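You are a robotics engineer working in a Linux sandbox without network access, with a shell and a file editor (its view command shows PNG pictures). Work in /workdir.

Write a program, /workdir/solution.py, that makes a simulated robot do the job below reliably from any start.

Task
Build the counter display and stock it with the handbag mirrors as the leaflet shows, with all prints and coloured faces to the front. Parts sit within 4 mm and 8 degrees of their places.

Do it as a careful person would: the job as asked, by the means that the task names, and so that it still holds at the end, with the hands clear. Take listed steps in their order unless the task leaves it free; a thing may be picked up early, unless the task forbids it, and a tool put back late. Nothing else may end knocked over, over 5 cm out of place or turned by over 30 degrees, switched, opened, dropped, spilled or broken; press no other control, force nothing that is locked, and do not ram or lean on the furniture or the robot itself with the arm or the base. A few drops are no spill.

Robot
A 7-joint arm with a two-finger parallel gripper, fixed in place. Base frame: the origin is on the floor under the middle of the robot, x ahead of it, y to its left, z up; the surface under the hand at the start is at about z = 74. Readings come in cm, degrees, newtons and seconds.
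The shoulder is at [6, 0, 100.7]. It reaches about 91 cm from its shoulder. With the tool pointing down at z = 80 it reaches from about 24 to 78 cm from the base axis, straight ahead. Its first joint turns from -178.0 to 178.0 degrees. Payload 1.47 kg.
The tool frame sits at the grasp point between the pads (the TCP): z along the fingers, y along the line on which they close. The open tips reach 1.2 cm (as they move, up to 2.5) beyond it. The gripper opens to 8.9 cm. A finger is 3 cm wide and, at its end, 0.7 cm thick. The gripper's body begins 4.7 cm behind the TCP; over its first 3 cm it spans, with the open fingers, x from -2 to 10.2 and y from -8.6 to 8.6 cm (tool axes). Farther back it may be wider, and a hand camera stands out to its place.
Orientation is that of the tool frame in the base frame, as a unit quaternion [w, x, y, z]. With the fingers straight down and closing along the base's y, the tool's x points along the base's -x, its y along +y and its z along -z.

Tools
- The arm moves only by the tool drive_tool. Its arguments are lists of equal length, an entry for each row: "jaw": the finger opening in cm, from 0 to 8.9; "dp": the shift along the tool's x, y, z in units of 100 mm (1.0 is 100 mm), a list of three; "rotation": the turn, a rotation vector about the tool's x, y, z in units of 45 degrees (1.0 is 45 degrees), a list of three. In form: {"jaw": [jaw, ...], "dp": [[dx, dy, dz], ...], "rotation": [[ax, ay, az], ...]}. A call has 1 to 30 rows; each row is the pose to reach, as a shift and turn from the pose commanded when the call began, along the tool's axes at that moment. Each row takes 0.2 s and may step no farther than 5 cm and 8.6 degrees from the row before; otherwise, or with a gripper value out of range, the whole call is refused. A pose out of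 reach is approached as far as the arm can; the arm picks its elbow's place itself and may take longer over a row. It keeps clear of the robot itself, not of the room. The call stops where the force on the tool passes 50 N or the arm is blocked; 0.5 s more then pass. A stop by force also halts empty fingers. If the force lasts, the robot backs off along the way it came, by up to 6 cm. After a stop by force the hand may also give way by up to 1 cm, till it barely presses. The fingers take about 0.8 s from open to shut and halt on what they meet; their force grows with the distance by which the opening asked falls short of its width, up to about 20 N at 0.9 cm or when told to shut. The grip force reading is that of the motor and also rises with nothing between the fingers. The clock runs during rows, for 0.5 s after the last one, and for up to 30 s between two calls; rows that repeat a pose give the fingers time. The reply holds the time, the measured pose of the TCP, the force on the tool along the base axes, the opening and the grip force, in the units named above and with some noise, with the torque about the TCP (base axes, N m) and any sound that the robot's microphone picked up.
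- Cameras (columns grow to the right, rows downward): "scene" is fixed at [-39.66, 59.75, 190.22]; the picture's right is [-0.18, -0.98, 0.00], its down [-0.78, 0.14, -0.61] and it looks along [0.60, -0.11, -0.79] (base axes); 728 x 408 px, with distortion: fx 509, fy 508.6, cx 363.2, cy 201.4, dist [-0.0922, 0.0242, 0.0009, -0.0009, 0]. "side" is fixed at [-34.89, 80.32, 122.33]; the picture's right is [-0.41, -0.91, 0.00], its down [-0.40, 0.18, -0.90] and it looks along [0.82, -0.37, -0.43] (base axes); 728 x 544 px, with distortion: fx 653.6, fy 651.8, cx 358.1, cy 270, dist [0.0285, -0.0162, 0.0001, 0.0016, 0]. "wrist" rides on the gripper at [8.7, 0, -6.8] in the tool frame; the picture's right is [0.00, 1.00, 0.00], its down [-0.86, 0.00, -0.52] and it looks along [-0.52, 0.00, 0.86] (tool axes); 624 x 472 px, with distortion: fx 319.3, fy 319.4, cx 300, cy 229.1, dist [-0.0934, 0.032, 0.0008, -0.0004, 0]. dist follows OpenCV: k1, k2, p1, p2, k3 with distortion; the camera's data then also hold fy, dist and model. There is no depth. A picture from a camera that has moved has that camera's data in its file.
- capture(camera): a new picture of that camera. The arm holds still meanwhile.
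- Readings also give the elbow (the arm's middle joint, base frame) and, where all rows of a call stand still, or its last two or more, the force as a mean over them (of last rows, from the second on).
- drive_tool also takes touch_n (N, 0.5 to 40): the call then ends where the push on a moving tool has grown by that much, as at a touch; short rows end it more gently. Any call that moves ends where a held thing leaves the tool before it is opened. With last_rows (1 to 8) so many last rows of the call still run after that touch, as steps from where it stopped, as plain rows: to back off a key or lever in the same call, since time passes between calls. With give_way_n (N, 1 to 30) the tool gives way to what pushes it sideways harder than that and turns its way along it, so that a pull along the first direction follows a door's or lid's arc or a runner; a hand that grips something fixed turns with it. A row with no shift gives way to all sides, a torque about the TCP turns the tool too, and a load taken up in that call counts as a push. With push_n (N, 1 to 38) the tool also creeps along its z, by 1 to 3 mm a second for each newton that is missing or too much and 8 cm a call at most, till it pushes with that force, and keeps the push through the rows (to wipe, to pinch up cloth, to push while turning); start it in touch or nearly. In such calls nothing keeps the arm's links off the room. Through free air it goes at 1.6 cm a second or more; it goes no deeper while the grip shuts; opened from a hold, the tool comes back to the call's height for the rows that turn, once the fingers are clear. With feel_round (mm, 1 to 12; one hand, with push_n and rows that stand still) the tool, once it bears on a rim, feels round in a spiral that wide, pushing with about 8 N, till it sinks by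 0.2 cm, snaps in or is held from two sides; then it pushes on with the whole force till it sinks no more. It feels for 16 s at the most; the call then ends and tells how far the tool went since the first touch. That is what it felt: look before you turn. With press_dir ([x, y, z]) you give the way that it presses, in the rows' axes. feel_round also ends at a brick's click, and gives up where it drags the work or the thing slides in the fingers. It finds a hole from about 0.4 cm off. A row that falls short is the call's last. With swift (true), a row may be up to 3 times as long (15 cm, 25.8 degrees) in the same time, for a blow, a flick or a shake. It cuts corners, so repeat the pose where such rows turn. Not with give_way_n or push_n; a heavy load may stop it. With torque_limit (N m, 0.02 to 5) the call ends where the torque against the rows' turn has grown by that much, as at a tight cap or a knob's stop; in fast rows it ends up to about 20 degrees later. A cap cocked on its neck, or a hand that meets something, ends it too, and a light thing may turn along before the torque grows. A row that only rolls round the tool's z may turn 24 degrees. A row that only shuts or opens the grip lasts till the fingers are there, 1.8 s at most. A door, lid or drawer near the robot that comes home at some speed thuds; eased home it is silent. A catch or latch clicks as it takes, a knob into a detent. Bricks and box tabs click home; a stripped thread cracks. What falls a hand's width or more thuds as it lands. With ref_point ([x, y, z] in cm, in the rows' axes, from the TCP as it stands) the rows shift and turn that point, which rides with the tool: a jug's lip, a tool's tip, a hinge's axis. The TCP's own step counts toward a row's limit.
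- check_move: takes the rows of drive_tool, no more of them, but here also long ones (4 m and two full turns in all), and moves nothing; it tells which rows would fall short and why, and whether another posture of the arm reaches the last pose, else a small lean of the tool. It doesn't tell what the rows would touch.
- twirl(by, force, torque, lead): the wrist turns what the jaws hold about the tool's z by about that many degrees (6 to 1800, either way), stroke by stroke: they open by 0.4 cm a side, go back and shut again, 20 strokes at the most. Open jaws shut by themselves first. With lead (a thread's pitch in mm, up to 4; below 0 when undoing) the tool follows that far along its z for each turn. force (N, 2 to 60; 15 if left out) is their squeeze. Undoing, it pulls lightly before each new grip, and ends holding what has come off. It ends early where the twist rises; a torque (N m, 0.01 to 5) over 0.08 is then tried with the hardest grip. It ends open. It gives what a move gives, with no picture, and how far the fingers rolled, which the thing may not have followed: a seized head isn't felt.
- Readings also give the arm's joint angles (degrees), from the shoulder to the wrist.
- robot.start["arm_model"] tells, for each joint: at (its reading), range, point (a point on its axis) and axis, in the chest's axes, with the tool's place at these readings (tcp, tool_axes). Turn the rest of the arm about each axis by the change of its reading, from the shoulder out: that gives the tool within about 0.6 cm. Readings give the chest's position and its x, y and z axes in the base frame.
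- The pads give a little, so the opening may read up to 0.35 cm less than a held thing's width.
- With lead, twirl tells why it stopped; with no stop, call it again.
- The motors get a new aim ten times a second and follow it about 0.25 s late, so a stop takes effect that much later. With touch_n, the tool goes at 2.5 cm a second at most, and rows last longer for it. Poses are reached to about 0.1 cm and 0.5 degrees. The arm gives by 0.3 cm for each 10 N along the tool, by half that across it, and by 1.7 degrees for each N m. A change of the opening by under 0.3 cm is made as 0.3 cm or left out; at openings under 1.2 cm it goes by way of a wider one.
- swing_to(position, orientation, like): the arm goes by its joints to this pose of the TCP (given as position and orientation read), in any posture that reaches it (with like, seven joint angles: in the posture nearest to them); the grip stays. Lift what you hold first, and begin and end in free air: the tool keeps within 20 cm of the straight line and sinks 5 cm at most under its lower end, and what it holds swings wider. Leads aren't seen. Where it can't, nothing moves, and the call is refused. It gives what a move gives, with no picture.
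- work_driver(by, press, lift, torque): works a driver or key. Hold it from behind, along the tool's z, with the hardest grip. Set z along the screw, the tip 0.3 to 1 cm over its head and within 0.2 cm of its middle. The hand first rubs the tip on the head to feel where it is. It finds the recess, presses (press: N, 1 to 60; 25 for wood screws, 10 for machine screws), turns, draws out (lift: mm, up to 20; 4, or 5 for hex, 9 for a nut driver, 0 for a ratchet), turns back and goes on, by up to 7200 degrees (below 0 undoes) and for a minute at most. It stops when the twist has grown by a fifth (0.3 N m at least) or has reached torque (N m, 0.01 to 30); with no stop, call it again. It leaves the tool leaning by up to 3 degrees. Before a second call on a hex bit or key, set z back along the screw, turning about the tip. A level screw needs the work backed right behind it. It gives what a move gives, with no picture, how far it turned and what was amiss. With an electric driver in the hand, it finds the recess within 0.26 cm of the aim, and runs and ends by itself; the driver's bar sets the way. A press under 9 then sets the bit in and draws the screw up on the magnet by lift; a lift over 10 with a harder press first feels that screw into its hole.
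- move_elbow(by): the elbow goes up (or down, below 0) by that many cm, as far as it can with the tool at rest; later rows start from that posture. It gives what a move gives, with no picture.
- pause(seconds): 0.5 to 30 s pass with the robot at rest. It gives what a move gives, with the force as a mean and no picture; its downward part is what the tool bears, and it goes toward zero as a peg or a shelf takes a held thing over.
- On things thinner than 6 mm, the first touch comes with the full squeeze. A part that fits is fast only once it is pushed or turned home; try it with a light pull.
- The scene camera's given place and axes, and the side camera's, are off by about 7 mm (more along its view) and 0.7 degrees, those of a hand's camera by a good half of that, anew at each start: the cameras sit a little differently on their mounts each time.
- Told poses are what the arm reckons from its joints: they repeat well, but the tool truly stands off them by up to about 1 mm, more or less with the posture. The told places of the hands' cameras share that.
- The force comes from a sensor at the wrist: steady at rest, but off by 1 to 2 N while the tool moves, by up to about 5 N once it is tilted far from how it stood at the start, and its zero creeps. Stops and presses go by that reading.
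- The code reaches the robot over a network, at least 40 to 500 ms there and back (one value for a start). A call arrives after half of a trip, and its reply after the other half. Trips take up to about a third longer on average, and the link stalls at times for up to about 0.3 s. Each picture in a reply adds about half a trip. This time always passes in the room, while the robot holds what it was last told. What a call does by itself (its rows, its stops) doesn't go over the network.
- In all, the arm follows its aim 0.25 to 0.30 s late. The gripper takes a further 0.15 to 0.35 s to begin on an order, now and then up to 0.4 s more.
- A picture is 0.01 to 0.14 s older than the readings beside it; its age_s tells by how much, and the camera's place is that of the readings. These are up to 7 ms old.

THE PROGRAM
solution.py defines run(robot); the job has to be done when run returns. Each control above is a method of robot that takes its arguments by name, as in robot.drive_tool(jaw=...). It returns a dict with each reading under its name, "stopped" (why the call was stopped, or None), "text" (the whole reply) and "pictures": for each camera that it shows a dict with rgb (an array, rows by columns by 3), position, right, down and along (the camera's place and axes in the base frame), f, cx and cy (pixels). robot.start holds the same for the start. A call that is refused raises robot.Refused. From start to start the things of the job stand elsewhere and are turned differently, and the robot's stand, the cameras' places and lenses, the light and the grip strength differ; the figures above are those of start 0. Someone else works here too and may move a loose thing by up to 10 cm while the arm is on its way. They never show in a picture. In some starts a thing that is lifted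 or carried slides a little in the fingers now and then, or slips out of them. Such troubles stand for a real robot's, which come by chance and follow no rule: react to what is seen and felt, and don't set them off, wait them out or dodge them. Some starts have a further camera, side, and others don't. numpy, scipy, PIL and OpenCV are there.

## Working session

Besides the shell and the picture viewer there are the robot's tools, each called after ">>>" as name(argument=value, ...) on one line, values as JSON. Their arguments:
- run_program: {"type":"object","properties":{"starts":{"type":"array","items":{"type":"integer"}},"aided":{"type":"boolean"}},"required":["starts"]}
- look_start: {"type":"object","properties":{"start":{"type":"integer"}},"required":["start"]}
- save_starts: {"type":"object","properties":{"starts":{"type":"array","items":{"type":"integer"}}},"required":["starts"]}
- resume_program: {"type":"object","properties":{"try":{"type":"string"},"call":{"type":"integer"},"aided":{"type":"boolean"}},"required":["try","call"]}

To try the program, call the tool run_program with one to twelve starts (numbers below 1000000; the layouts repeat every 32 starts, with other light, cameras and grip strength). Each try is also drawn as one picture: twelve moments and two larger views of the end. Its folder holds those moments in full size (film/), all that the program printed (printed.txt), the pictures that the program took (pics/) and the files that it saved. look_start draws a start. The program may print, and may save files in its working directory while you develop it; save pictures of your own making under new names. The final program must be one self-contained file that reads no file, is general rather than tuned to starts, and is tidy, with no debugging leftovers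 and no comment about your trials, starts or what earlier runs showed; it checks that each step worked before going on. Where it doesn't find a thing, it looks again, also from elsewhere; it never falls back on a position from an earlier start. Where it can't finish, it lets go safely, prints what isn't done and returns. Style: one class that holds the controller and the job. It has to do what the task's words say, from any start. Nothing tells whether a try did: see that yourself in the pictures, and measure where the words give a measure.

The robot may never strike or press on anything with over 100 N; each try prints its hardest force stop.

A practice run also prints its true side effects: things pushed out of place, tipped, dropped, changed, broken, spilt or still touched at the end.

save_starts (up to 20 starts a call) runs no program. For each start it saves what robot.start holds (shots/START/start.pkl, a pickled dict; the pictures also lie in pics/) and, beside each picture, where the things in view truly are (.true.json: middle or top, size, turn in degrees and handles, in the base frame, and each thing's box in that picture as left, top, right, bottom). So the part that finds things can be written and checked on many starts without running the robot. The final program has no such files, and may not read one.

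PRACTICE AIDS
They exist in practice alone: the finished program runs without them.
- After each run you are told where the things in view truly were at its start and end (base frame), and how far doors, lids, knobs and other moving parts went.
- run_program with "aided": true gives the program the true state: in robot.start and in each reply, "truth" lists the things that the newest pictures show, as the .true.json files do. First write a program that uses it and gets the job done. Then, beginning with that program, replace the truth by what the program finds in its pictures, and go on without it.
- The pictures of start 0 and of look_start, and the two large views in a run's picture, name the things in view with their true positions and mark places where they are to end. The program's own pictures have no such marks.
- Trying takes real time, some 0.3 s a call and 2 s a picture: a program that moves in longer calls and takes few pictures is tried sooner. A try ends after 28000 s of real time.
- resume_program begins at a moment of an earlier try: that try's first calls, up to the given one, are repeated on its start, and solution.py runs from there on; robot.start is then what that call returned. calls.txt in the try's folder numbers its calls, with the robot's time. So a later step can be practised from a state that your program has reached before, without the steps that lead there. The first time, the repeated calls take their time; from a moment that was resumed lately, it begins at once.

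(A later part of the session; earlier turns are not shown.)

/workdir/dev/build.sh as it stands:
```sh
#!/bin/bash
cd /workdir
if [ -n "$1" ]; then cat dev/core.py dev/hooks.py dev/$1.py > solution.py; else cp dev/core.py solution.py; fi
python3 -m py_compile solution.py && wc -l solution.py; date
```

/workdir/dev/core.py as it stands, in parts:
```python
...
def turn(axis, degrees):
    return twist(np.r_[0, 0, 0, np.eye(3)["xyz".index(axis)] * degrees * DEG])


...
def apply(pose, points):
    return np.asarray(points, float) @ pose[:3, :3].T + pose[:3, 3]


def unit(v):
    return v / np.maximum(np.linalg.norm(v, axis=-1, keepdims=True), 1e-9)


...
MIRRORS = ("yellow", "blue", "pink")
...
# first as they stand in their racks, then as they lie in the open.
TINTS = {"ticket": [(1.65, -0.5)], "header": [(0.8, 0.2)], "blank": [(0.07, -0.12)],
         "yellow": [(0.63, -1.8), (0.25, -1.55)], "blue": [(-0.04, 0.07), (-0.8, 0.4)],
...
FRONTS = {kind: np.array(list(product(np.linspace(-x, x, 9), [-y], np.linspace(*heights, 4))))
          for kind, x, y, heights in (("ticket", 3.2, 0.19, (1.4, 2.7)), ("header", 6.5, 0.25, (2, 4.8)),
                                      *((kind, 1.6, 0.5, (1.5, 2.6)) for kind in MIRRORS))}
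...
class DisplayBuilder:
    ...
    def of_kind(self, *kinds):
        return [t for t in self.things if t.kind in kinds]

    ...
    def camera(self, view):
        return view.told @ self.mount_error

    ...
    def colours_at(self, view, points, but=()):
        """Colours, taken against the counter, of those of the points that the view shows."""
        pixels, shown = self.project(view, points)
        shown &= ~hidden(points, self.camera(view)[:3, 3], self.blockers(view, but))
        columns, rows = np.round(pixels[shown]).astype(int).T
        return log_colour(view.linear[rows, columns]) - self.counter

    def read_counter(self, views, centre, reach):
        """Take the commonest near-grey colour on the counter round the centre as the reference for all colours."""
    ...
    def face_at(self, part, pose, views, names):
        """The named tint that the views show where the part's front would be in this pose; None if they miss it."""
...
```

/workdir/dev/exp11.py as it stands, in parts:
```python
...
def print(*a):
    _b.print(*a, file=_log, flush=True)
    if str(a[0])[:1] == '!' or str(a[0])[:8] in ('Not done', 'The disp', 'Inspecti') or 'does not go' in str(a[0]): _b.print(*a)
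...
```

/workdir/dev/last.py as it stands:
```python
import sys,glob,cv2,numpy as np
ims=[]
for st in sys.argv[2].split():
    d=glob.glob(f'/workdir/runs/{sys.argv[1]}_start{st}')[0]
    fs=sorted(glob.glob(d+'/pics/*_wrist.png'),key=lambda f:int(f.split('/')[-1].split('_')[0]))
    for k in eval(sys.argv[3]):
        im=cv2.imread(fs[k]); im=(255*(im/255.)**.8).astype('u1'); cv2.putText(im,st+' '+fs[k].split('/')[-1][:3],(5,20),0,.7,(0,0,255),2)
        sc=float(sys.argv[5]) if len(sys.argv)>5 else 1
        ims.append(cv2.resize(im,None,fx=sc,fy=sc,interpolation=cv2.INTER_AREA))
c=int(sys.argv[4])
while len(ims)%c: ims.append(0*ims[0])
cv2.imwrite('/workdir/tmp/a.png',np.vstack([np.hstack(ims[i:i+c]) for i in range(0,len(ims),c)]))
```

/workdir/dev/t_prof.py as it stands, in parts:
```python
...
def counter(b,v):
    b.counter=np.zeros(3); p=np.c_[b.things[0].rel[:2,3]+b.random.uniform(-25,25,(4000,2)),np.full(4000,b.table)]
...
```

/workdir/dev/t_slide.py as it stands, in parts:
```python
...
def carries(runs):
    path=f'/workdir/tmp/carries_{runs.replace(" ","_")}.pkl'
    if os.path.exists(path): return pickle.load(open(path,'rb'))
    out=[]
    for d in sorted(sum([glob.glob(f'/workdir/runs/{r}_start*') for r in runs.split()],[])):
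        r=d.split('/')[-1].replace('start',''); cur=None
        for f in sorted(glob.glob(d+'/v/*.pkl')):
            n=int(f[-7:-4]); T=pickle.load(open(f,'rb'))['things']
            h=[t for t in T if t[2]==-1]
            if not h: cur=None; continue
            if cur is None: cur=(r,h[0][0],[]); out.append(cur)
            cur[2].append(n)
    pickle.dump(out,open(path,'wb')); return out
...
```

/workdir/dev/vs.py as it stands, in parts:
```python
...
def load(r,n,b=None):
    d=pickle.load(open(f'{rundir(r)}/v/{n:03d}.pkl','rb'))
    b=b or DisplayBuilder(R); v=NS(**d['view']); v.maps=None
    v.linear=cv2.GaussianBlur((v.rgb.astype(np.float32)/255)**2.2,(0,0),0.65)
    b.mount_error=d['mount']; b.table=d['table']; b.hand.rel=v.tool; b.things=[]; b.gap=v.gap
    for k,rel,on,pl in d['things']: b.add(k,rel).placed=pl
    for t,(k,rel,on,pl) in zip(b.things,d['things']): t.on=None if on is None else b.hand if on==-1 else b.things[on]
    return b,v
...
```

View /workdir/tmp/a.png

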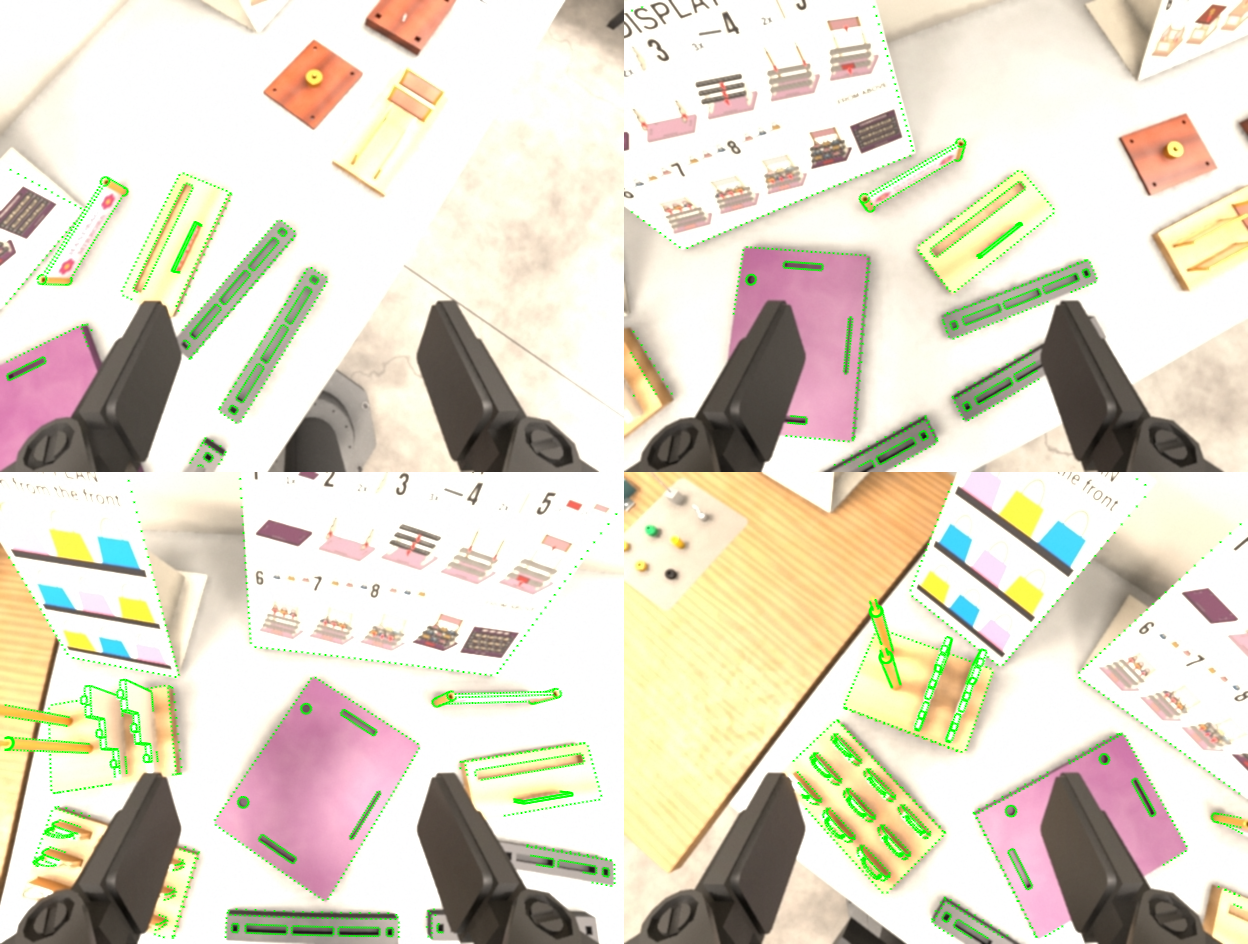

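```bash
cd /workdir; python3 dev/st.py 49 | cut -c1-230; cat > dev/t_tint.py <<'E'
"""tints of the fronts in the read_fronts views under a gain: t_tint.py RUN level"""
from vs import *
np.set_printoptions(precision=2,suppress=True,linewidth=190)
def gained(v,g):
    v.rgb=(255*np.clip((v.rgb/255.)**2.2*g,0,1)**(1/2.2)).round().astype(np.uint8)
    v.linear=cv2.GaussianBlur((v.rgb.astype(np.float32)/255)**2.2,(0,0),0.65); return v
level=float(sys.argv[2]); out={}
for d in sum([sorted(glob.glob(f'/workdir/runs/{r}_start*')) for r in sys.argv[1].split()],[]):
    r=d.split('/')[-1].replace('start','')
    if len(glob.glob(d+'/v/*'))<40: continue
    n0=next(n for n in range(10,25) if any(t[2]==-1 for t in pickle.load(open(f'{d}/v/{n:03d}.pkl','rb'))['things']))-2
    b,_=load(r,n0); over=[load(r,n)[1] for n in range(6)]; vs=[load(r,n)[1] for n in range(10,n0)]
    base=b.of_kind('base')[0]; c=base.rel[:2,3]+4*unit(base.rel[:2,3]); b.read_counter(over,c,20)
    g=level/np.exp(b.counter[0]) if level and '181' not in r else 1
    over=[gained(v,g) for v in over]; vs=[gained(v,g) for v in vs]; b.counter=np.zeros(3); b.read_counter(over,c,20)
    wrong=[]
    for p in b.of_kind('ticket','header',*MIRRORS):
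        for spin in (0,180):
            pose=b.pose(p)@turn('z',spin)
            for v in vs:
                if np.linalg.norm(b.camera(v)[:3,3]+b.camera(v)[:3,2]*26-pose[:3,3])>16 or unit(b.camera(v)[:3,3]-pose[:3,3])@pose[:3,1]>-0.2: continue
                col=b.colours_at(v,apply(pose,FRONTS[p.kind]),[p])
                if len(col)<12: continue
                due=p.kind if spin==0 else 'mirror' if p.kind in MIRRORS else 'blank'
                out.setdefault(due,[]).append(col[:,1:].mean(0))
                f=b.face_at(p,pose,[v],(*MIRRORS,'mirror') if p.kind in MIRRORS else (p.kind,'blank'))
                if f!=due: wrong.append((due,f,col[:,1:].mean(0).round(2).tolist()))
    if wrong: print(r,round(g,1),wrong)
for k,a in out.items(): a=np.array(a); print(k,len(a),a.mean(0),a.min(0),a.max(0))
E
cd dev; python3 t_tint.py "044 049" 0; echo; python3 t_tint.py "044" 1.3; cd ..; python3 dev/last.py 49 "181" "[-5]" 1 1
```

```text
## 049_start181
pink 36 [ 0.78 -0.32] [ 0.67 -0.48] [ 0.87 -0.23]
blue 36 [-0.07  0.1 ] [-0.23 -0.11] [0.1  0.23]
yellow 36 [ 0.64 -1.82] [ 0.58 -2.04] [ 0.7  -1.66]
ticket 17 [ 1.55 -0.53] [ 1.04 -0.66] [ 1.81 -0.41]
header 12 [0.83 0.12] [0.6  0.02] [0.94 0.23]
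blank 10 [ 0.11 -0.17] [ 0.09 -0.22] [ 0.17 -0.14]

044_179 3.3 [('ticket', 'blank', [0.81, -0.66])]
pink 33 [ 0.8 -0.4] [ 0.62 -0.52] [ 0.95 -0.19]
blue 33 [-0.05  0.02] [-0.26 -0.23] [0.17 0.2 ]
yellow 33 [ 0.7  -2.05] [ 0.63 -2.32] [ 0.78 -1.7 ]
ticket 16 [ 1.5  -0.71] [ 0.81 -0.82] [ 1.75 -0.56]
header 11 [0.73 0.03] [ 0.53 -0.1 ] [0.89 0.18]
blank 10 [ 0.1  -0.18] [ 0.04 -0.34] [ 0.17 -0.07]Traceback (most recent call last):
  File "/workdir/dev/last.py", line 4, in <module>
    d=glob.glob(f'/workdir/runs/{sys.argv[1]}_start{st}')[0]
      ~~~~~~~~~~~~~~~~~~~~~~~~~~~~~~~~~~~~~~~~~~~~~~~~~~~^^^
IndexError: list index out of range
```

View /workdir/tmp/a.png

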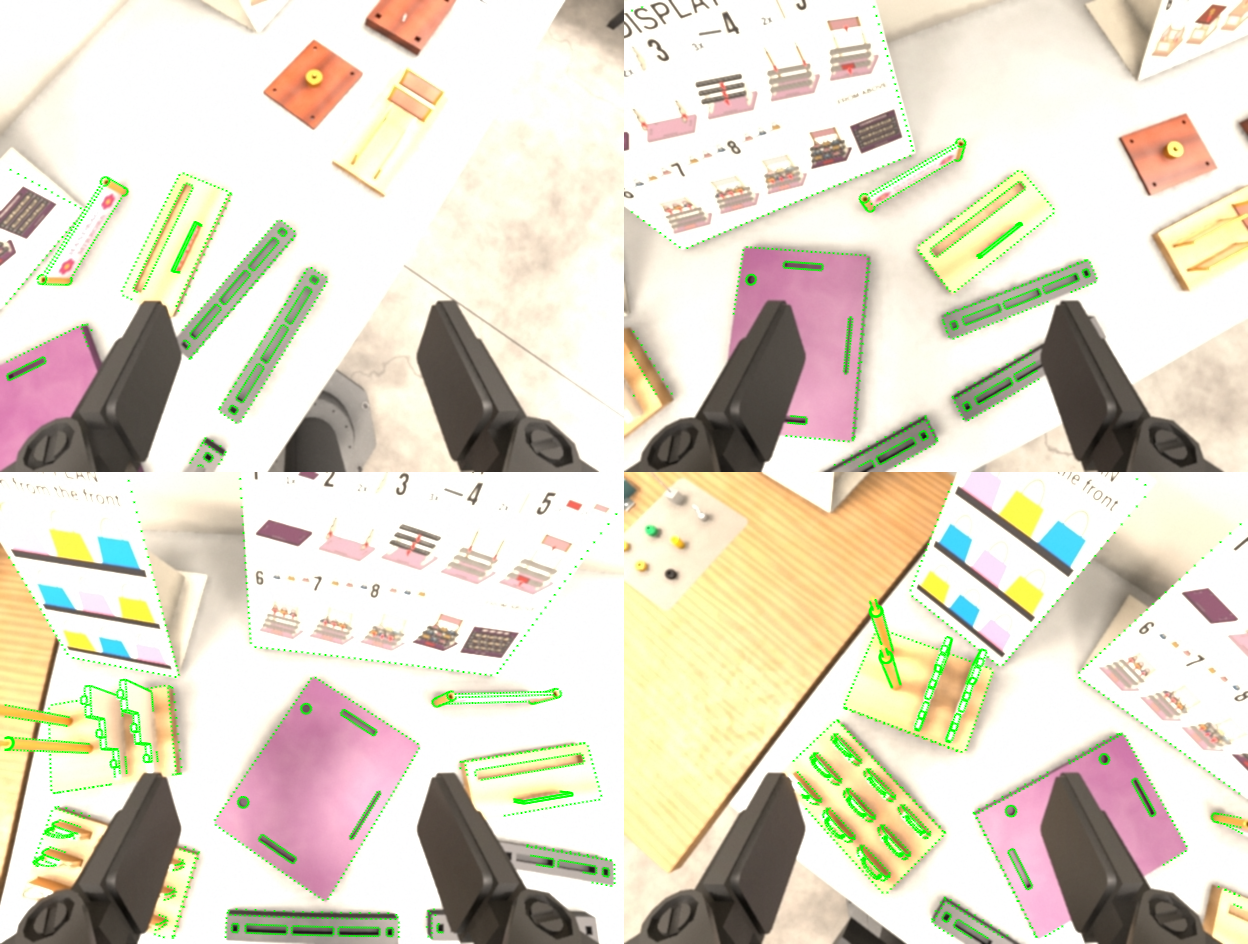

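```bash
cd /workdir; sed -i 's/"ticket": \[(1.65, -0.5)\]/"ticket": [(1.35, -0.55)]/' dev/core.py; python3 dev/last.py 049 "181" "[-5]" 1 1 && cp tmp/a.png tmp/b.png; cd dev; for s in 172 176 178 179; do python3 t_ox.py 044_$s -1.3 | cut -c1-46 | awk '{printf "%s %s %s | ", $1, ($2=="rack"?$3:$2), ""} /err/{match($0,/err [0-9.na]+/); printf "%s; ", substr($0,RSTART,RLENGTH)} END{print ""}'; done
```

```text
gain 3.28  | base True  | err 0.2; counter [-0.04  | leaflet True  | err 0.3; plan True  | err 12.1; parts True  | err 0.3; mirror True  | err 0.2; sign True  | err 0.2; step True  | err 0.2; step True  | err 0.2; step True  | err 0.2; header False  | err 67.2; 
gain 3.52  | base True  | err 0.3; counter [-0.04  | leaflet True  | err 0.5; plan True  | err 1.2; parts True  | err 0.5; mirror True  | err 0.3; sign True  | err 0.5; step True  | err 0.3; step True  | err 0.4; step True  | err 0.4; header True  | err 0.5; 
gain 4.12  | base True  | err 0.3; counter [-0.04  | leaflet True  | err 0.2; plan False  | err 81.7; parts True  | err 0.4; mirror True  | err 0.6; sign True  | err 0.4; step True  | err 0.3; step True  | err 0.3; step True  | err 0.2; header True  | err 0.4; 
gain 4.75  | base True  | err 0.5; counter [-0.04  | leaflet True  | err 0.9; plan True  | err 2.4; parts True  | err 0.6; mirror True  | err 0.6; sign True  | err 0.6; step True  | err 0.5; step True  | err 0.5; step True  | err 0.4; header True  | err 0.7; 
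```

View /workdir/tmp/b.png

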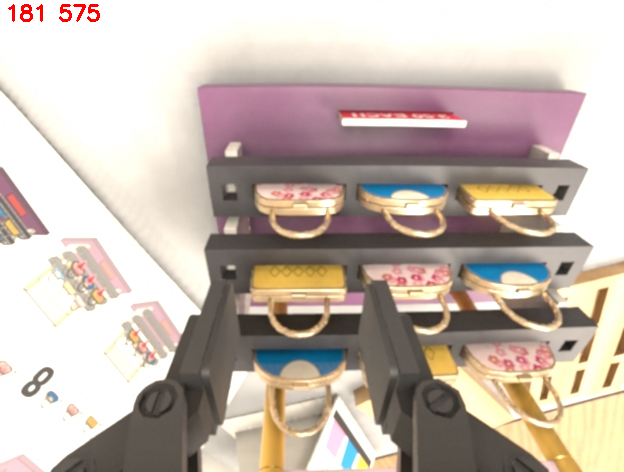

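```bash
cd /workdir; cp dev/core.py dev/core_050.py; dev/build.sh exp8
```

```text
1963 solution.py
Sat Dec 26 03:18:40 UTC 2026
```

>>> run_program(starts=[184,185,186,187,188,189,190,191,192,193,194,195])

```text
start 184: the program ran to its end; ended at 947 s after 532 calls; force stops 0; side effects: none; picture: runs/050_start184/film.png
truly, at the start (base frame, cm): display base middle [43.5, 44.7, 75.0], turned 55.0 degrees; stepped side middle [33.4, 67.3, 80.4], turned -49.0 degrees; sign post middle [29.0, 70.8, 84.3], turned 131.0 degrees; stepped side middle [36.6, 63.5, 80.4], turned -49.0 degrees; sign post middle [30.6, 76.4, 84.3], turned 131.0 degrees; slotted step middle [45.0, 12.0, 74.9], turned -34.0 degrees; slotted step middle [57.1, 12.1, 74.9], turned -48.0 degrees; slotted step middle [63.1, 19.8, 74.9], turned -46.0 degrees; header sign middle [69.4, 32.2, 77.2], turned -30.0 degrees; price ticket middle [67.1, 28.1, 76.5], turned -30.0 degrees; handbag mirror middle [5.9, 61.2, 77.6], turned -45.0 degrees; handbag mirror middle [8.9, 64.2, 77.6], turned -45.0 degrees; handbag mirror middle [11.9, 67.2, 77.6], turned -45.0 degrees; handbag mirror middle [14.2, 58.9, 77.6], turned -45.0 degrees; handbag mirror middle [17.2, 61.9, 77.6], turned -45.0 degrees; handbag mirror middle [11.2, 55.9, 77.6], turned -45.0 degrees
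truly, at the end (base frame, cm): display base middle [43.5, 44.7, 75.0], turned 55.0 degrees; stepped side middle [50.0, 53.9, 80.1], turned 55.0 degrees; sign post middle [32.1, 42.3, 84.4], turned 25.0 degrees; stepped side middle [37.1, 35.6, 80.1], turned 55.0 degrees; sign post middle [41.9, 56.3, 84.4], turned 55.0 degrees; slotted step middle [40.1, 47.2, 85.0], turned -125.0 degrees; slotted step middle [43.5, 44.9, 82.0], turned -125.0 degrees; slotted step middle [47.0, 42.4, 79.0], turned 55.0 degrees; header sign middle [37.1, 49.3, 93.9], turned 55.0 degrees; price ticket middle [50.3, 40.1, 76.8], turned 55.0 degrees; handbag mirror middle [40.2, 47.3, 87.7], turned 55.0 degrees; handbag mirror middle [44.0, 52.8, 87.7], turned 55.0 degrees; handbag mirror middle [43.6, 44.9, 84.7], turned 55.0 degrees; handbag mirror middle [39.6, 39.4, 84.7], turned 56.0 degrees; handbag mirror middle [36.4, 41.8, 87.7], turned 55.0 degrees; handbag mirror middle [47.4, 50.4, 84.7], turned 55.0 degrees
The display is built and stocked.
! t 946.4 views 130

start 185: the program ran to its end; ended at 880 s after 534 calls; force stops 0; side effects: none; picture: runs/050_start185/film.png
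truly, at the start (base frame, cm): display base middle [44.3, 33.6, 75.0], turned 30.0 degrees; stepped side middle [32.6, 58.5, 80.4], turned -65.0 degrees; sign post middle [29.4, 63.1, 84.3], turned 115.0 degrees; stepped side middle [34.7, 54.0, 80.4], turned -65.0 degrees; sign post middle [32.4, 68.0, 84.3], turned 115.0 degrees; slotted step middle [52.0, 0.5, 74.9], turned -46.0 degrees; slotted step middle [62.3, 1.7, 74.9], turned -46.0 degrees; slotted step middle [63.8, 9.3, 74.9], turned -40.0 degrees; header sign middle [64.5, 39.7, 76.7], turned 135.0 degrees; price ticket middle [77.1, 14.0, 76.5], turned -7.0 degrees; handbag mirror middle [9.5, 48.0, 77.6], turned -39.0 degrees; handbag mirror middle [12.1, 51.2, 77.6], turned -39.0 degrees; handbag mirror middle [14.8, 54.5, 77.6], turned -39.0 degrees; handbag mirror middle [17.9, 46.5, 77.6], turned -39.0 degrees; handbag mirror middle [20.6, 49.7, 77.6], turned -39.0 degrees; handbag mirror middle [15.3, 43.2, 77.6], turned -39.0 degrees
truly, at the end (base frame, cm): display base middle [44.3, 33.6, 75.0], turned 30.0 degrees; stepped side middle [54.0, 39.3, 80.1], turned 30.0 degrees; sign post middle [33.0, 36.4, 84.4], turned -60.0 degrees; stepped side middle [34.6, 28.1, 80.1], turned 30.0 degrees; sign post middle [47.7, 44.8, 84.4], turned 60.0 degrees; slotted step middle [46.4, 30.1, 79.0], turned -150.0 degrees; slotted step middle [42.3, 37.4, 85.0], turned 30.0 degrees; slotted step middle [44.3, 33.7, 82.0], turned -150.0 degrees; header sign middle [40.4, 40.7, 93.9], turned 30.0 degrees; price ticket middle [48.4, 26.6, 76.8], turned 30.0 degrees; handbag mirror middle [42.4, 37.4, 87.7], turned 30.0 degrees; handbag mirror middle [48.2, 40.8, 87.7], turned 30.0 degrees; handbag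 mirror middle [36.5, 34.0, 87.7], turned 30.0 degrees; handbag mirror middle [38.5, 30.5, 84.7], turned 30.0 degrees; handbag mirror middle [44.4, 33.7, 84.7], turned 30.0 degrees; handbag mirror middle [50.2, 37.1, 84.7], turned 30.0 degrees
The display is built and stocked.
! t 879.8 views 130

start 186: the program ran to its end; ended at 1110 s after 569 calls; force stops 0; side effects: none; picture: runs/050_start186/film.png
truly, at the start (base frame, cm): display base middle [42.4, 42.1, 75.0], turned -137.0 degrees; stepped side middle [36.1, 66.4, 80.4], turned -29.0 degrees; sign post middle [30.8, 68.2, 84.3], turned 151.0 degrees; stepped side middle [40.5, 64.0, 80.4], turned -29.0 degrees; sign post middle [30.4, 74.0, 84.3], turned 151.0 degrees; slotted step middle [52.9, 8.4, 74.9], turned -46.0 degrees; slotted step middle [59.9, 11.6, 74.9], turned -46.0 degrees; slotted step middle [65.4, 15.5, 74.9], turned -47.0 degrees; header sign middle [66.9, 32.1, 77.2], turned -45.0 degrees; price ticket middle [63.6, 28.8, 76.5], turned -45.0 degrees; handbag mirror middle [7.6, 54.3, 77.6], turned -41.0 degrees; handbag mirror middle [10.3, 57.5, 77.6], turned -41.0 degrees; handbag mirror middle [13.1, 60.6, 77.6], turned -41.0 degrees; handbag mirror middle [16.0, 52.5, 77.6], turned -41.0 degrees; handbag mirror middle [18.7, 55.7, 77.6], turned -41.0 degrees; handbag mirror middle [13.2, 49.4, 77.6], turned -41.0 degrees
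truly, at the end (base frame, cm): display base middle [42.4, 42.1, 75.0], turned -137.0 degrees; stepped side middle [34.2, 34.5, 80.1], turned -137.0 degrees; sign post middle [54.0, 42.1, 84.4], turned 163.0 degrees; stepped side middle [50.5, 49.9, 80.1], turned -137.0 degrees; sign post middle [41.6, 30.5, 84.4], turned -107.0 degrees; slotted step middle [39.5, 45.2, 79.0], turned 43.0 degrees; slotted step middle [42.3, 42.2, 82.0], turned -137.0 degrees; slotted step middle [45.2, 39.2, 85.0], turned 43.0 degrees; header sign middle [47.8, 36.3, 93.9], turned -137.0 degrees; price ticket middle [36.8, 48.2, 76.8], turned -137.0 degrees; handbag mirror middle [45.2, 39.3, 87.7], turned -137.0 degrees; handbag mirror middle [40.4, 34.6, 87.7], turned -137.0 degrees; handbag mirror middle [50.1, 43.8, 87.7], turned -137.0 degrees; handbag mirror middle [47.2, 46.8, 84.7], turned -137.0 degrees; handbag mirror middle [42.3, 42.2, 84.7], turned -137.0 degrees; handbag mirror middle [37.4, 37.7, 84.7], turned -137.0 degrees
The display is built and stocked.
! t 1109.7 views 147

start 187: the program ran to its end; ended at 911 s after 517 calls; force stops 0; side effects: none; picture: runs/050_start187/film.png
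truly, at the start (base frame, cm): display base middle [58.4, 6.6, 75.0], turned 87.0 degrees; stepped side middle [57.2, 37.2, 80.4], turned -110.0 degrees; sign post middle [58.2, 42.7, 84.3], turned 70.0 degrees; stepped side middle [55.5, 32.5, 80.4], turned -110.0 degrees; sign post middle [63.8, 44.1, 84.3], turned 70.0 degrees; slotted step middle [32.9, -28.2, 74.9], turned -93.0 degrees; slotted step middle [39.1, -25.5, 74.9], turned -91.0 degrees; slotted step middle [46.2, -27.0, 74.9], turned -85.0 degrees; header sign middle [68.6, -19.7, 76.7], turned -87.0 degrees; price ticket middle [54.9, -23.7, 76.5], turned -82.0 degrees; handbag mirror middle [34.0, 40.7, 77.6], turned -89.0 degrees; handbag mirror middle [38.2, 40.7, 77.6], turned -89.0 degrees; handbag mirror middle [42.4, 40.8, 77.6], turned -89.0 degrees; handbag mirror middle [38.3, 33.2, 77.6], turned -89.0 degrees; handbag mirror middle [42.5, 33.3, 77.6], turned -89.0 degrees; handbag mirror middle [34.1, 33.2, 77.6], turned -89.0 degrees
truly, at the end (base frame, cm): display base middle [58.4, 6.6, 75.0], turned 87.0 degrees; stepped side middle [59.0, 17.8, 80.1], turned 87.0 degrees; sign post middle [49.9, -1.5, 84.4], turned -3.0 degrees; stepped side middle [57.7, -4.6, 80.1], turned 87.0 degrees; sign post middle [50.9, 15.5, 84.4], turned -63.0 degrees; slotted step middle [58.4, 6.6, 82.0], turned -93.0 degrees; slotted step middle [54.2, 6.8, 85.0], turned -93.0 degrees; slotted step middle [62.6, 6.3, 79.0], turned 87.0 degrees; header sign middle [50.4, 7.1, 93.9], turned 87.0 degrees; price ticket middle [66.6, 6.1, 76.8], turned 87.0 degrees; handbag mirror middle [58.9, 13.3, 84.7], turned 87.0 degrees; handbag mirror middle [54.6, 13.5, 87.7], turned 87.0 degrees; handbag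 mirror middle [53.9, 0.0, 87.7], turned 87.0 degrees; handbag mirror middle [58.0, -0.1, 84.7], turned 87.0 degrees; handbag mirror middle [58.5, 6.6, 84.7], turned 87.0 degrees; handbag mirror middle [62.3, -0.4, 81.7], turned 87.0 degrees
The display is built and stocked.
! t 911.3 views 130

start 188: the program ran to its end; ended at 1272 s after 620 calls; force stops 0; side effects: none; picture: runs/050_start188/film.png
truly, at the start (base frame, cm): display base middle [44.1, 4.2, 75.0], turned -92.0 degrees; stepped side middle [62.6, 35.5, 80.4], turned -93.0 degrees; sign post middle [61.9, 41.1, 84.3], turned 87.0 degrees; stepped side middle [62.3, 30.6, 80.4], turned -93.0 degrees; sign post middle [66.9, 44.0, 84.3], turned 87.0 degrees; slotted step middle [31.9, -27.0, 74.9], turned -84.0 degrees; slotted step middle [40.4, -24.7, 74.9], turned -90.0 degrees; slotted step middle [46.5, -25.2, 74.9], turned -92.0 degrees; header sign middle [65.4, -23.3, 76.7], turned 90.0 degrees; price ticket middle [53.3, -23.4, 76.5], turned -84.0 degrees; handbag mirror middle [33.8, 45.2, 77.6], turned -81.0 degrees; handbag mirror middle [38.0, 45.8, 77.6], turned -81.0 degrees; handbag mirror middle [42.1, 46.5, 77.6], turned -81.0 degrees; handbag mirror middle [39.1, 38.4, 77.6], turned -81.0 degrees; handbag mirror middle [43.3, 39.1, 77.6], turned -81.0 degrees; handbag mirror middle [35.0, 37.8, 77.6], turned -81.0 degrees
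truly, at the end (base frame, cm): display base middle [44.1, 4.2, 75.0], turned -92.0 degrees; stepped side middle [43.7, -7.0, 80.1], turned -92.0 degrees; sign post middle [52.4, 12.4, 84.4], turned -62.0 degrees; stepped side middle [44.6, 15.4, 80.1], turned -92.0 degrees; sign post middle [51.8, -4.6, 84.4], turned 122.0 degrees; slotted step middle [40.0, 4.5, 79.0], turned -92.0 degrees; slotted step middle [44.2, 4.2, 82.0], turned -93.0 degrees; slotted step middle [48.3, 4.1, 85.0], turned 87.0 degrees; header sign middle [52.0, 3.9, 93.9], turned -92.0 degrees; price ticket middle [35.9, 4.6, 76.8], turned -92.0 degrees; handbag mirror middle [40.2, 11.2, 81.7], turned -92.0 degrees; handbag mirror middle [40.0, 4.5, 81.7], turned -92.0 degrees; handbag mirror middle [39.8, -2.3, 81.7], turned -92.0 degrees; handbag mirror middle [44.5, 10.9, 84.7], turned -93.0 degrees; handbag mirror middle [48.6, 10.7, 87.7], turned -93.0 degrees; handbag mirror middle [43.8, -2.4, 84.7], turned -92.0 degrees
The display is built and stocked.
! t 1271.7 views 157

start 189: the program ran to its end; ended at 903 s after 542 calls; force stops 0; side effects: none; picture: runs/050_start189/film.png
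truly, at the start (base frame, cm): display base middle [36.5, 46.2, 75.0], turned -49.0 degrees; stepped side middle [21.9, 66.6, 80.4], turned -47.0 degrees; sign post middle [17.4, 69.9, 84.3], turned 133.0 degrees; stepped side middle [25.3, 62.9, 80.4], turned -47.0 degrees; sign post middle [18.8, 75.5, 84.3], turned 133.0 degrees; slotted step middle [42.8, 4.0, 74.9], turned -45.0 degrees; slotted step middle [53.4, 9.1, 74.9], turned -42.0 degrees; slotted step middle [57.4, 15.8, 74.9], turned -47.0 degrees; header sign middle [68.3, 29.8, 76.7], turned -41.0 degrees; price ticket middle [55.6, 27.5, 76.5], turned -45.0 degrees; handbag mirror middle [-6.1, 58.9, 77.6], turned -49.0 degrees; handbag mirror middle [-2.9, 61.7, 77.6], turned -49.0 degrees; handbag mirror middle [0.3, 64.4, 77.6], turned -49.0 degrees; handbag mirror middle [2.0, 56.0, 77.6], turned -49.0 degrees; handbag mirror middle [5.2, 58.7, 77.6], turned -49.0 degrees; handbag mirror middle [-1.2, 53.2, 77.6], turned -49.0 degrees
truly, at the end (base frame, cm): display base middle [36.5, 46.2, 75.0], turned -49.0 degrees; stepped side middle [43.9, 37.9, 80.1], turned -49.0 degrees; sign post middle [37.0, 57.9, 84.4], turned -109.0 degrees; stepped side middle [29.2, 54.6, 80.1], turned -49.0 degrees; sign post middle [48.1, 45.1, 84.4], turned 132.0 degrees; slotted step middle [36.6, 46.3, 82.0], turned 131.0 degrees; slotted step middle [33.4, 43.6, 79.0], turned -49.0 degrees; slotted step middle [39.8, 49.1, 85.0], turned -49.0 degrees; header sign middle [42.5, 51.6, 93.9], turned -49.0 degrees; price ticket middle [30.4, 40.8, 76.8], turned -49.0 degrees; handbag mirror middle [39.8, 49.1, 87.7], turned -49.0 degrees; handbag mirror middle [44.2, 44.1, 87.7], turned -49.0 degrees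; handbag mirror middle [35.4, 54.2, 87.7], turned -49.0 degrees; handbag mirror middle [32.2, 51.3, 84.7], turned -48.0 degrees; handbag mirror middle [36.7, 46.3, 84.7], turned -49.0 degrees; handbag mirror middle [41.1, 41.3, 84.7], turned -49.0 degrees
The display is built and stocked.
! t 903.3 views 137

start 190: the program ran to its end; ended at 1000 s after 534 calls; force stops 0; side effects: none; picture: runs/050_start190/film.png
truly, at the start (base frame, cm): display base middle [47.5, -11.0, 75.0], turned 92.0 degrees; stepped side middle [55.4, 15.0, 80.4], turned -105.0 degrees; sign post middle [55.8, 20.6, 84.3], turned 75.0 degrees; stepped side middle [54.1, 10.1, 80.4], turned -105.0 degrees; sign post middle [61.3, 22.4, 84.3], turned 75.0 degrees; slotted step middle [26.8, -44.0, 74.9], turned -81.0 degrees; slotted step middle [34.8, -39.5, 74.9], turned -92.0 degrees; slotted step middle [41.4, -44.3, 74.9], turned -85.0 degrees; header sign middle [61.0, -34.5, 76.7], turned -85.0 degrees; price ticket middle [48.4, -40.5, 76.5], turned -91.0 degrees; handbag mirror middle [26.6, 24.2, 77.6], turned -88.0 degrees; handbag mirror middle [30.8, 24.4, 77.6], turned -88.0 degrees; handbag mirror middle [35.0, 24.5, 77.6], turned -88.0 degrees; handbag mirror middle [31.1, 16.9, 77.6], turned -88.0 degrees; handbag mirror middle [35.2, 17.0, 77.6], turned -88.0 degrees; handbag mirror middle [26.9, 16.7, 77.6], turned -88.0 degrees
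truly, at the end (base frame, cm): display base middle [47.5, -11.0, 75.0], turned 92.0 degrees; stepped side middle [47.1, 0.1, 80.1], turned 92.0 degrees; sign post middle [39.9, -19.8, 84.5], turned 2.0 degrees; stepped side middle [48.0, -22.2, 80.1], turned 92.0 degrees; sign post middle [39.1, -2.9, 84.5], turned -87.0 degrees; slotted step middle [43.4, -11.3, 85.0], turned -88.0 degrees; slotted step middle [47.6, -11.1, 82.0], turned -88.0 degrees; slotted step middle [51.8, -10.9, 79.0], turned -88.0 degrees; header sign middle [39.6, -11.3, 93.9], turned 93.0 degrees; price ticket middle [55.7, -10.7, 76.8], turned 92.0 degrees; handbag mirror middle [43.5, -11.2, 87.7], turned 92.0 degrees; handbag mirror middle [43.2, -4.5, 87.7], turned 93.0 degrees; handbag mirror middle [43.8, -17.9, 87.7], turned 92.0 degrees; handbag mirror middle [47.9, -17.7, 84.7], turned 92.0 degrees; handbag mirror middle [47.7, -11.0, 84.7], turned 92.0 degrees; handbag mirror middle [47.4, -4.3, 84.7], turned 92.0 degrees
The display is built and stocked.
! t 1000.3 views 136

start 191: the program ran to its end; ended at 875 s after 513 calls; force stops 0; side effects: none; picture: runs/050_start191/film.png
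truly, at the start (base frame, cm): display base middle [45.2, 35.0, 75.0], turned 131.0 degrees; stepped side middle [32.1, 59.2, 80.4], turned -24.0 degrees; sign post middle [26.6, 60.5, 84.3], turned 156.0 degrees; stepped side middle [36.6, 57.2, 80.4], turned -24.0 degrees; sign post middle [25.7, 66.2, 84.3], turned 156.0 degrees; slotted step middle [55.8, -4.3, 74.9], turned -40.0 degrees; slotted step middle [60.0, 2.2, 74.9], turned -39.0 degrees; slotted step middle [65.2, 9.3, 74.9], turned -48.0 degrees; header sign middle [76.7, 24.7, 76.7], turned 138.0 degrees; price ticket middle [66.4, 17.3, 76.5], turned -43.0 degrees; handbag mirror middle [8.4, 49.5, 77.6], turned -51.0 degrees; handbag mirror middle [11.6, 52.2, 77.6], turned -51.0 degrees; handbag mirror middle [14.9, 54.8, 77.6], turned -51.0 degrees; handbag mirror middle [16.4, 46.4, 77.6], turned -51.0 degrees; handbag mirror middle [19.6, 49.0, 77.6], turned -51.0 degrees; handbag mirror middle [13.1, 43.7, 77.6], turned -51.0 degrees
truly, at the end (base frame, cm): display base middle [45.2, 35.0, 75.0], turned 131.0 degrees; stepped side middle [37.8, 43.4, 80.1], turned 131.0 degrees; sign post middle [33.6, 36.1, 84.4], turned -78.0 degrees; stepped side middle [52.6, 26.6, 80.1], turned 131.0 degrees; sign post middle [44.9, 23.3, 84.4], turned 12.0 degrees; slotted step middle [42.1, 32.2, 85.0], turned 131.0 degrees; slotted step middle [48.4, 37.7, 79.0], turned 131.0 degrees; slotted step middle [45.3, 35.0, 82.0], turned -49.0 degrees; header sign middle [39.3, 29.7, 93.9], turned 132.0 degrees; price ticket middle [51.4, 40.4, 76.8], turned 131.0 degrees; handbag mirror middle [42.1, 32.3, 87.7], turned 131.0 degrees; handbag mirror middle [49.7, 30.0, 84.7], turned 132.0 degrees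; handbag mirror middle [46.6, 27.2, 87.7], turned 131.0 degrees; handbag mirror middle [37.6, 37.3, 87.7], turned 132.0 degrees; handbag mirror middle [45.3, 35.0, 84.7], turned 132.0 degrees; handbag mirror middle [52.8, 32.7, 81.7], turned 131.0 degrees
The display is built and stocked.
! t 874.6 views 129

start 192: the program ran to its end; ended at 986 s after 596 calls; force stops 0; side effects: none; picture: runs/050_start192/film.png
truly, at the start (base frame, cm): display base middle [44.2, 38.5, 75.0], turned 113.0 degrees; stepped side middle [27.4, 66.3, 80.4], turned -57.0 degrees; sign post middle [23.5, 70.3, 84.3], turned 123.0 degrees; stepped side middle [30.1, 62.1, 80.4], turned -57.0 degrees; sign post middle [25.8, 75.6, 84.3], turned 123.0 degrees; slotted step middle [57.4, 1.3, 74.9], turned 149.0 degrees; slotted step middle [59.6, 10.8, 74.9], turned -47.0 degrees; slotted step middle [65.3, 16.7, 74.9], turned -45.0 degrees; header sign middle [73.3, 25.8, 77.2], turned -51.0 degrees; price ticket middle [69.6, 22.9, 76.5], turned -51.0 degrees; handbag mirror middle [5.8, 56.4, 77.6], turned -42.0 degrees; handbag mirror middle [8.6, 59.5, 77.6], turned -42.0 degrees; handbag mirror middle [11.4, 62.7, 77.6], turned -42.0 degrees; handbag mirror middle [14.1, 54.5, 77.6], turned -42.0 degrees; handbag mirror middle [17.0, 57.6, 77.6], turned -42.0 degrees; handbag mirror middle [11.3, 51.4, 77.6], turned -42.0 degrees
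truly, at the end (base frame, cm): display base middle [44.2, 38.5, 75.0], turned 113.0 degrees; stepped side middle [39.9, 48.8, 80.1], turned 113.0 degrees; sign post middle [40.1, 27.6, 84.4], turned 131.0 degrees; stepped side middle [48.5, 28.1, 80.1], turned 113.0 degrees; sign post middle [33.5, 43.2, 84.4], turned -71.0 degrees; slotted step middle [48.1, 40.1, 79.0], turned 113.0 degrees; slotted step middle [44.2, 38.5, 82.0], turned 113.0 degrees; slotted step middle [40.3, 36.9, 85.0], turned 113.0 degrees; header sign middle [36.8, 35.4, 93.9], turned 113.0 degrees; price ticket middle [51.8, 41.7, 76.8], turned 113.0 degrees; handbag mirror middle [40.3, 36.8, 87.7], turned 113.0 degrees; handbag mirror middle [37.6, 43.0, 87.7], turned 113.0 degrees; handbag mirror middle [44.2, 38.6, 84.7], turned 113.0 degrees; handbag mirror middle [46.8, 32.3, 84.7], turned 113.0 degrees; handbag mirror middle [42.9, 30.7, 87.7], turned 113.0 degrees; handbag mirror middle [41.6, 44.7, 84.7], turned 113.0 degrees
The display is built and stocked.
! t 985.6 views 150

start 193: the program ran to its end; ended at 886 s after 527 calls; force stops 0; side effects: none; picture: runs/050_start193/film.png
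truly, at the start (base frame, cm): display base middle [37.9, 40.0, 75.0], turned 36.0 degrees; stepped side middle [24.2, 67.0, 80.4], turned -46.0 degrees; sign post middle [19.6, 70.2, 84.3], turned 134.0 degrees; stepped side middle [27.7, 63.4, 80.4], turned -46.0 degrees; sign post middle [20.9, 75.8, 84.3], turned 134.0 degrees; slotted step middle [50.2, 9.9, 74.9], turned -46.0 degrees; slotted step middle [54.5, 14.9, 74.9], turned -44.0 degrees; slotted step middle [61.7, 19.5, 74.9], turned -50.0 degrees; header sign middle [64.6, 41.9, 76.7], turned 141.0 degrees; price ticket middle [69.0, 22.2, 76.5], turned -48.0 degrees; handbag mirror middle [3.0, 56.6, 77.6], turned -37.0 degrees; handbag mirror middle [5.5, 60.0, 77.6], turned -37.0 degrees; handbag mirror middle [8.1, 63.3, 77.6], turned -37.0 degrees; handbag mirror middle [11.5, 55.4, 77.6], turned -37.0 degrees; handbag mirror middle [14.0, 58.8, 77.6], turned -37.0 degrees; handbag mirror middle [9.0, 52.1, 77.6], turned -37.0 degrees
truly, at the end (base frame, cm): display base middle [37.9, 40.0, 75.0], turned 36.0 degrees; stepped side middle [47.0, 46.6, 80.1], turned 36.0 degrees; sign post middle [26.4, 41.5, 84.4], turned 36.0 degrees; stepped side middle [28.9, 33.3, 80.1], turned 37.0 degrees; sign post middle [40.1, 51.5, 84.4], turned 66.0 degrees; slotted step middle [40.5, 36.6, 79.0], turned 36.0 degrees; slotted step middle [38.1, 39.9, 82.0], turned 36.0 degrees; slotted step middle [35.6, 43.3, 85.0], turned 36.0 degrees; header sign middle [33.3, 46.5, 93.9], turned 36.0 degrees; price ticket middle [42.8, 33.4, 76.8], turned 36.0 degrees; handbag mirror middle [43.5, 43.9, 84.7], turned 36.0 degrees; handbag mirror middle [32.7, 36.1, 84.7], turned 36.0 degrees; handbag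 mirror middle [30.2, 39.3, 87.7], turned 36.0 degrees; handbag mirror middle [41.0, 47.3, 87.7], turned 36.0 degrees; handbag mirror middle [38.2, 39.9, 84.7], turned 36.0 degrees; handbag mirror middle [35.6, 43.4, 87.7], turned 36.0 degrees
The display is built and stocked.
! t 885.9 views 129

start 194: the program ran to its end; ended at 970 s after 561 calls; force stops 0; side effects: none; picture: runs/050_start194/film.png
truly, at the start (base frame, cm): display base middle [42.9, 32.9, 75.0], turned 54.0 degrees; stepped side middle [31.2, 58.5, 80.4], turned -78.0 degrees; sign post middle [29.1, 63.6, 84.3], turned 102.0 degrees; stepped side middle [32.3, 53.6, 80.4], turned -78.0 degrees; sign post middle [33.1, 67.8, 84.3], turned 102.0 degrees; slotted step middle [63.6, -4.9, 74.9], turned -35.0 degrees; slotted step middle [49.1, 15.7, 74.9], turned 50.0 degrees; slotted step middle [67.2, 3.8, 74.9], turned -48.0 degrees; header sign middle [81.4, 24.5, 76.7], turned 131.0 degrees; price ticket middle [70.9, 13.5, 76.5], turned -49.0 degrees; handbag mirror middle [6.3, 47.2, 77.6], turned -39.0 degrees; handbag mirror middle [9.0, 50.5, 77.6], turned -39.0 degrees; handbag mirror middle [11.6, 53.7, 77.6], turned -39.0 degrees; handbag mirror middle [14.8, 45.7, 77.6], turned -39.0 degrees; handbag mirror middle [17.4, 48.9, 77.6], turned -39.0 degrees; handbag mirror middle [12.1, 42.5, 77.6], turned -39.0 degrees
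truly, at the end (base frame, cm): display base middle [42.9, 32.9, 75.0], turned 54.0 degrees; stepped side middle [49.5, 41.9, 80.1], turned 54.0 degrees; sign post middle [31.4, 30.7, 84.4], turned -36.0 degrees; stepped side middle [36.2, 23.9, 80.1], turned 54.0 degrees; sign post middle [41.5, 44.4, 84.4], turned 24.0 degrees; slotted step middle [46.3, 30.4, 79.0], turned -127.0 degrees; slotted step middle [43.0, 32.9, 82.0], turned 54.0 degrees; slotted step middle [39.6, 35.4, 85.0], turned 54.0 degrees; header sign middle [36.4, 37.5, 93.9], turned 54.0 degrees; price ticket middle [49.5, 28.0, 76.8], turned 54.0 degrees; handbag mirror middle [39.6, 35.3, 87.7], turned 54.0 degrees; handbag mirror middle [43.6, 40.8, 87.7], turned 53.0 degrees; handbag mirror middle [35.7, 30.0, 87.7], turned 54.0 degrees; handbag mirror middle [38.9, 27.5, 84.7], turned 54.0 degrees; handbag mirror middle [43.0, 32.9, 84.7], turned 53.0 degrees; handbag mirror middle [47.0, 38.3, 84.7], turned 54.0 degrees
The display is built and stocked.
! t 970.3 views 138

start 195: the program ran to its end; ended at 1326 s after 682 calls; force stops 0; side effects: none; picture: runs/050_start195/film.png
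truly, at the start (base frame, cm): display base middle [41.2, -14.9, 75.0], turned -91.0 degrees; stepped side middle [56.9, 16.3, 80.4], turned -72.0 degrees; sign post middle [54.3, 21.2, 84.3], turned 108.0 degrees; stepped side middle [58.5, 11.5, 80.4], turned -72.0 degrees; sign post middle [57.9, 25.7, 84.3], turned 108.0 degrees; slotted step middle [28.6, -43.2, 74.9], turned 92.0 degrees; slotted step middle [34.8, -44.5, 74.9], turned -92.0 degrees; slotted step middle [40.9, -50.6, 74.9], turned 88.0 degrees; header sign middle [57.5, -11.5, 76.7], turned -96.0 degrees; price ticket middle [50.7, -46.3, 76.5], turned -94.0 degrees; handbag mirror middle [29.9, 22.7, 77.6], turned -93.0 degrees; handbag mirror middle [34.1, 22.4, 77.6], turned -93.0 degrees; handbag mirror middle [38.3, 22.2, 77.6], turned -93.0 degrees; handbag mirror middle [33.7, 14.9, 77.6], turned -93.0 degrees; handbag mirror middle [37.9, 14.7, 77.6], turned -93.0 degrees; handbag mirror middle [29.5, 15.2, 77.6], turned -93.0 degrees
truly, at the end (base frame, cm): display base middle [41.2, -14.9, 75.0], turned -91.0 degrees; stepped side middle [41.5, -3.7, 80.1], turned -91.0 degrees; sign post middle [49.1, -23.5, 84.4], turned -37.0 degrees; stepped side middle [41.1, -26.1, 80.1], turned -91.0 degrees; sign post middle [49.3, -6.5, 84.4], turned 153.0 degrees; slotted step middle [41.3, -14.9, 82.0], turned 89.0 degrees; slotted step middle [45.5, -14.9, 85.0], turned 89.0 degrees; slotted step middle [37.1, -14.7, 79.0], turned -91.0 degrees; header sign middle [49.3, -15.0, 93.9], turned -91.0 degrees; price ticket middle [33.1, -14.8, 76.8], turned -91.0 degrees; handbag mirror middle [45.6, -14.9, 87.7], turned -91.0 degrees; handbag mirror middle [45.5, -21.6, 87.7],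 turned -91.0 degrees; handbag mirror middle [45.7, -8.2, 87.7], turned -91.0 degrees; handbag mirror middle [41.5, -8.1, 84.7], turned -91.0 degrees; handbag mirror middle [41.3, -14.9, 84.7], turned -91.0 degrees; handbag mirror middle [41.3, -21.5, 84.7], turned -91.0 degrees
The display is built and stocked.
! t 1325.5 views 168
```

```bash
cd /workdir; python3 dev/st.py 50 | cut -c1-300
```

```text
## 050_start184
## 050_start185
## 050_start186
   midste >seat c1 w3.6g0 <step is not where it was.> F(v37 0.89) nudge step [-11.6, 3.1, 0.0] from [66.1, 7.9, 75.0] tilt 0 <step had to be slid into open.> F(v45 0.92) >seat c1 w3.6g0
## 050_start187
## 050_start188
   midste >seat c1 w3.6g0 <step is not where it was.> F(v37 0.93) >seat c1 w3.6g0
   rigpos >seat c1 w1.4g0 <post slipped out of fingers.> F(v66 0.71) >spot 1 c20 w1.4g4 >seat c7 w1.4g2 [3 tries]
## 050_start189
   midste >seat c1 w3.6g0 [5 tries]
   pritic >seat c2 w0.4g0 [4 tries]
## 050_start190
   lefsid >seat c1 w0.8g0 [4 tries]
   topste >seat c1 w3.6g0 [5 tries]
## 050_start191
## 050_start192
   lefpos >seat c0 w1.4g0 <post slipped out of fingers.> F(v50 1.05) >seat c0 w1.4g0
   blutop >seat c1 w3.4g0 <blue slipped out of fingers.> F(v100 0.70) >seat c1 w3.4g0
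## 050_start193
## 050_start194
   lefsid >seat c1 w0.8g0 [10 tries]
## 050_start195
   pritic >seat c3 w0.4g0 <ticket slipped out of fingers.> F(v62 0.82) >spot 0 c32 w3.2g4 >spot 0 c32 w3.2g4 >slot 0 c20 w8.0g4 >seat c3 w0.4g0
   yelmid >seat c1 w3.4g0 <yellow slipped out of fingers.> F(v136 0.65) >seat c1 w3.4g0
```

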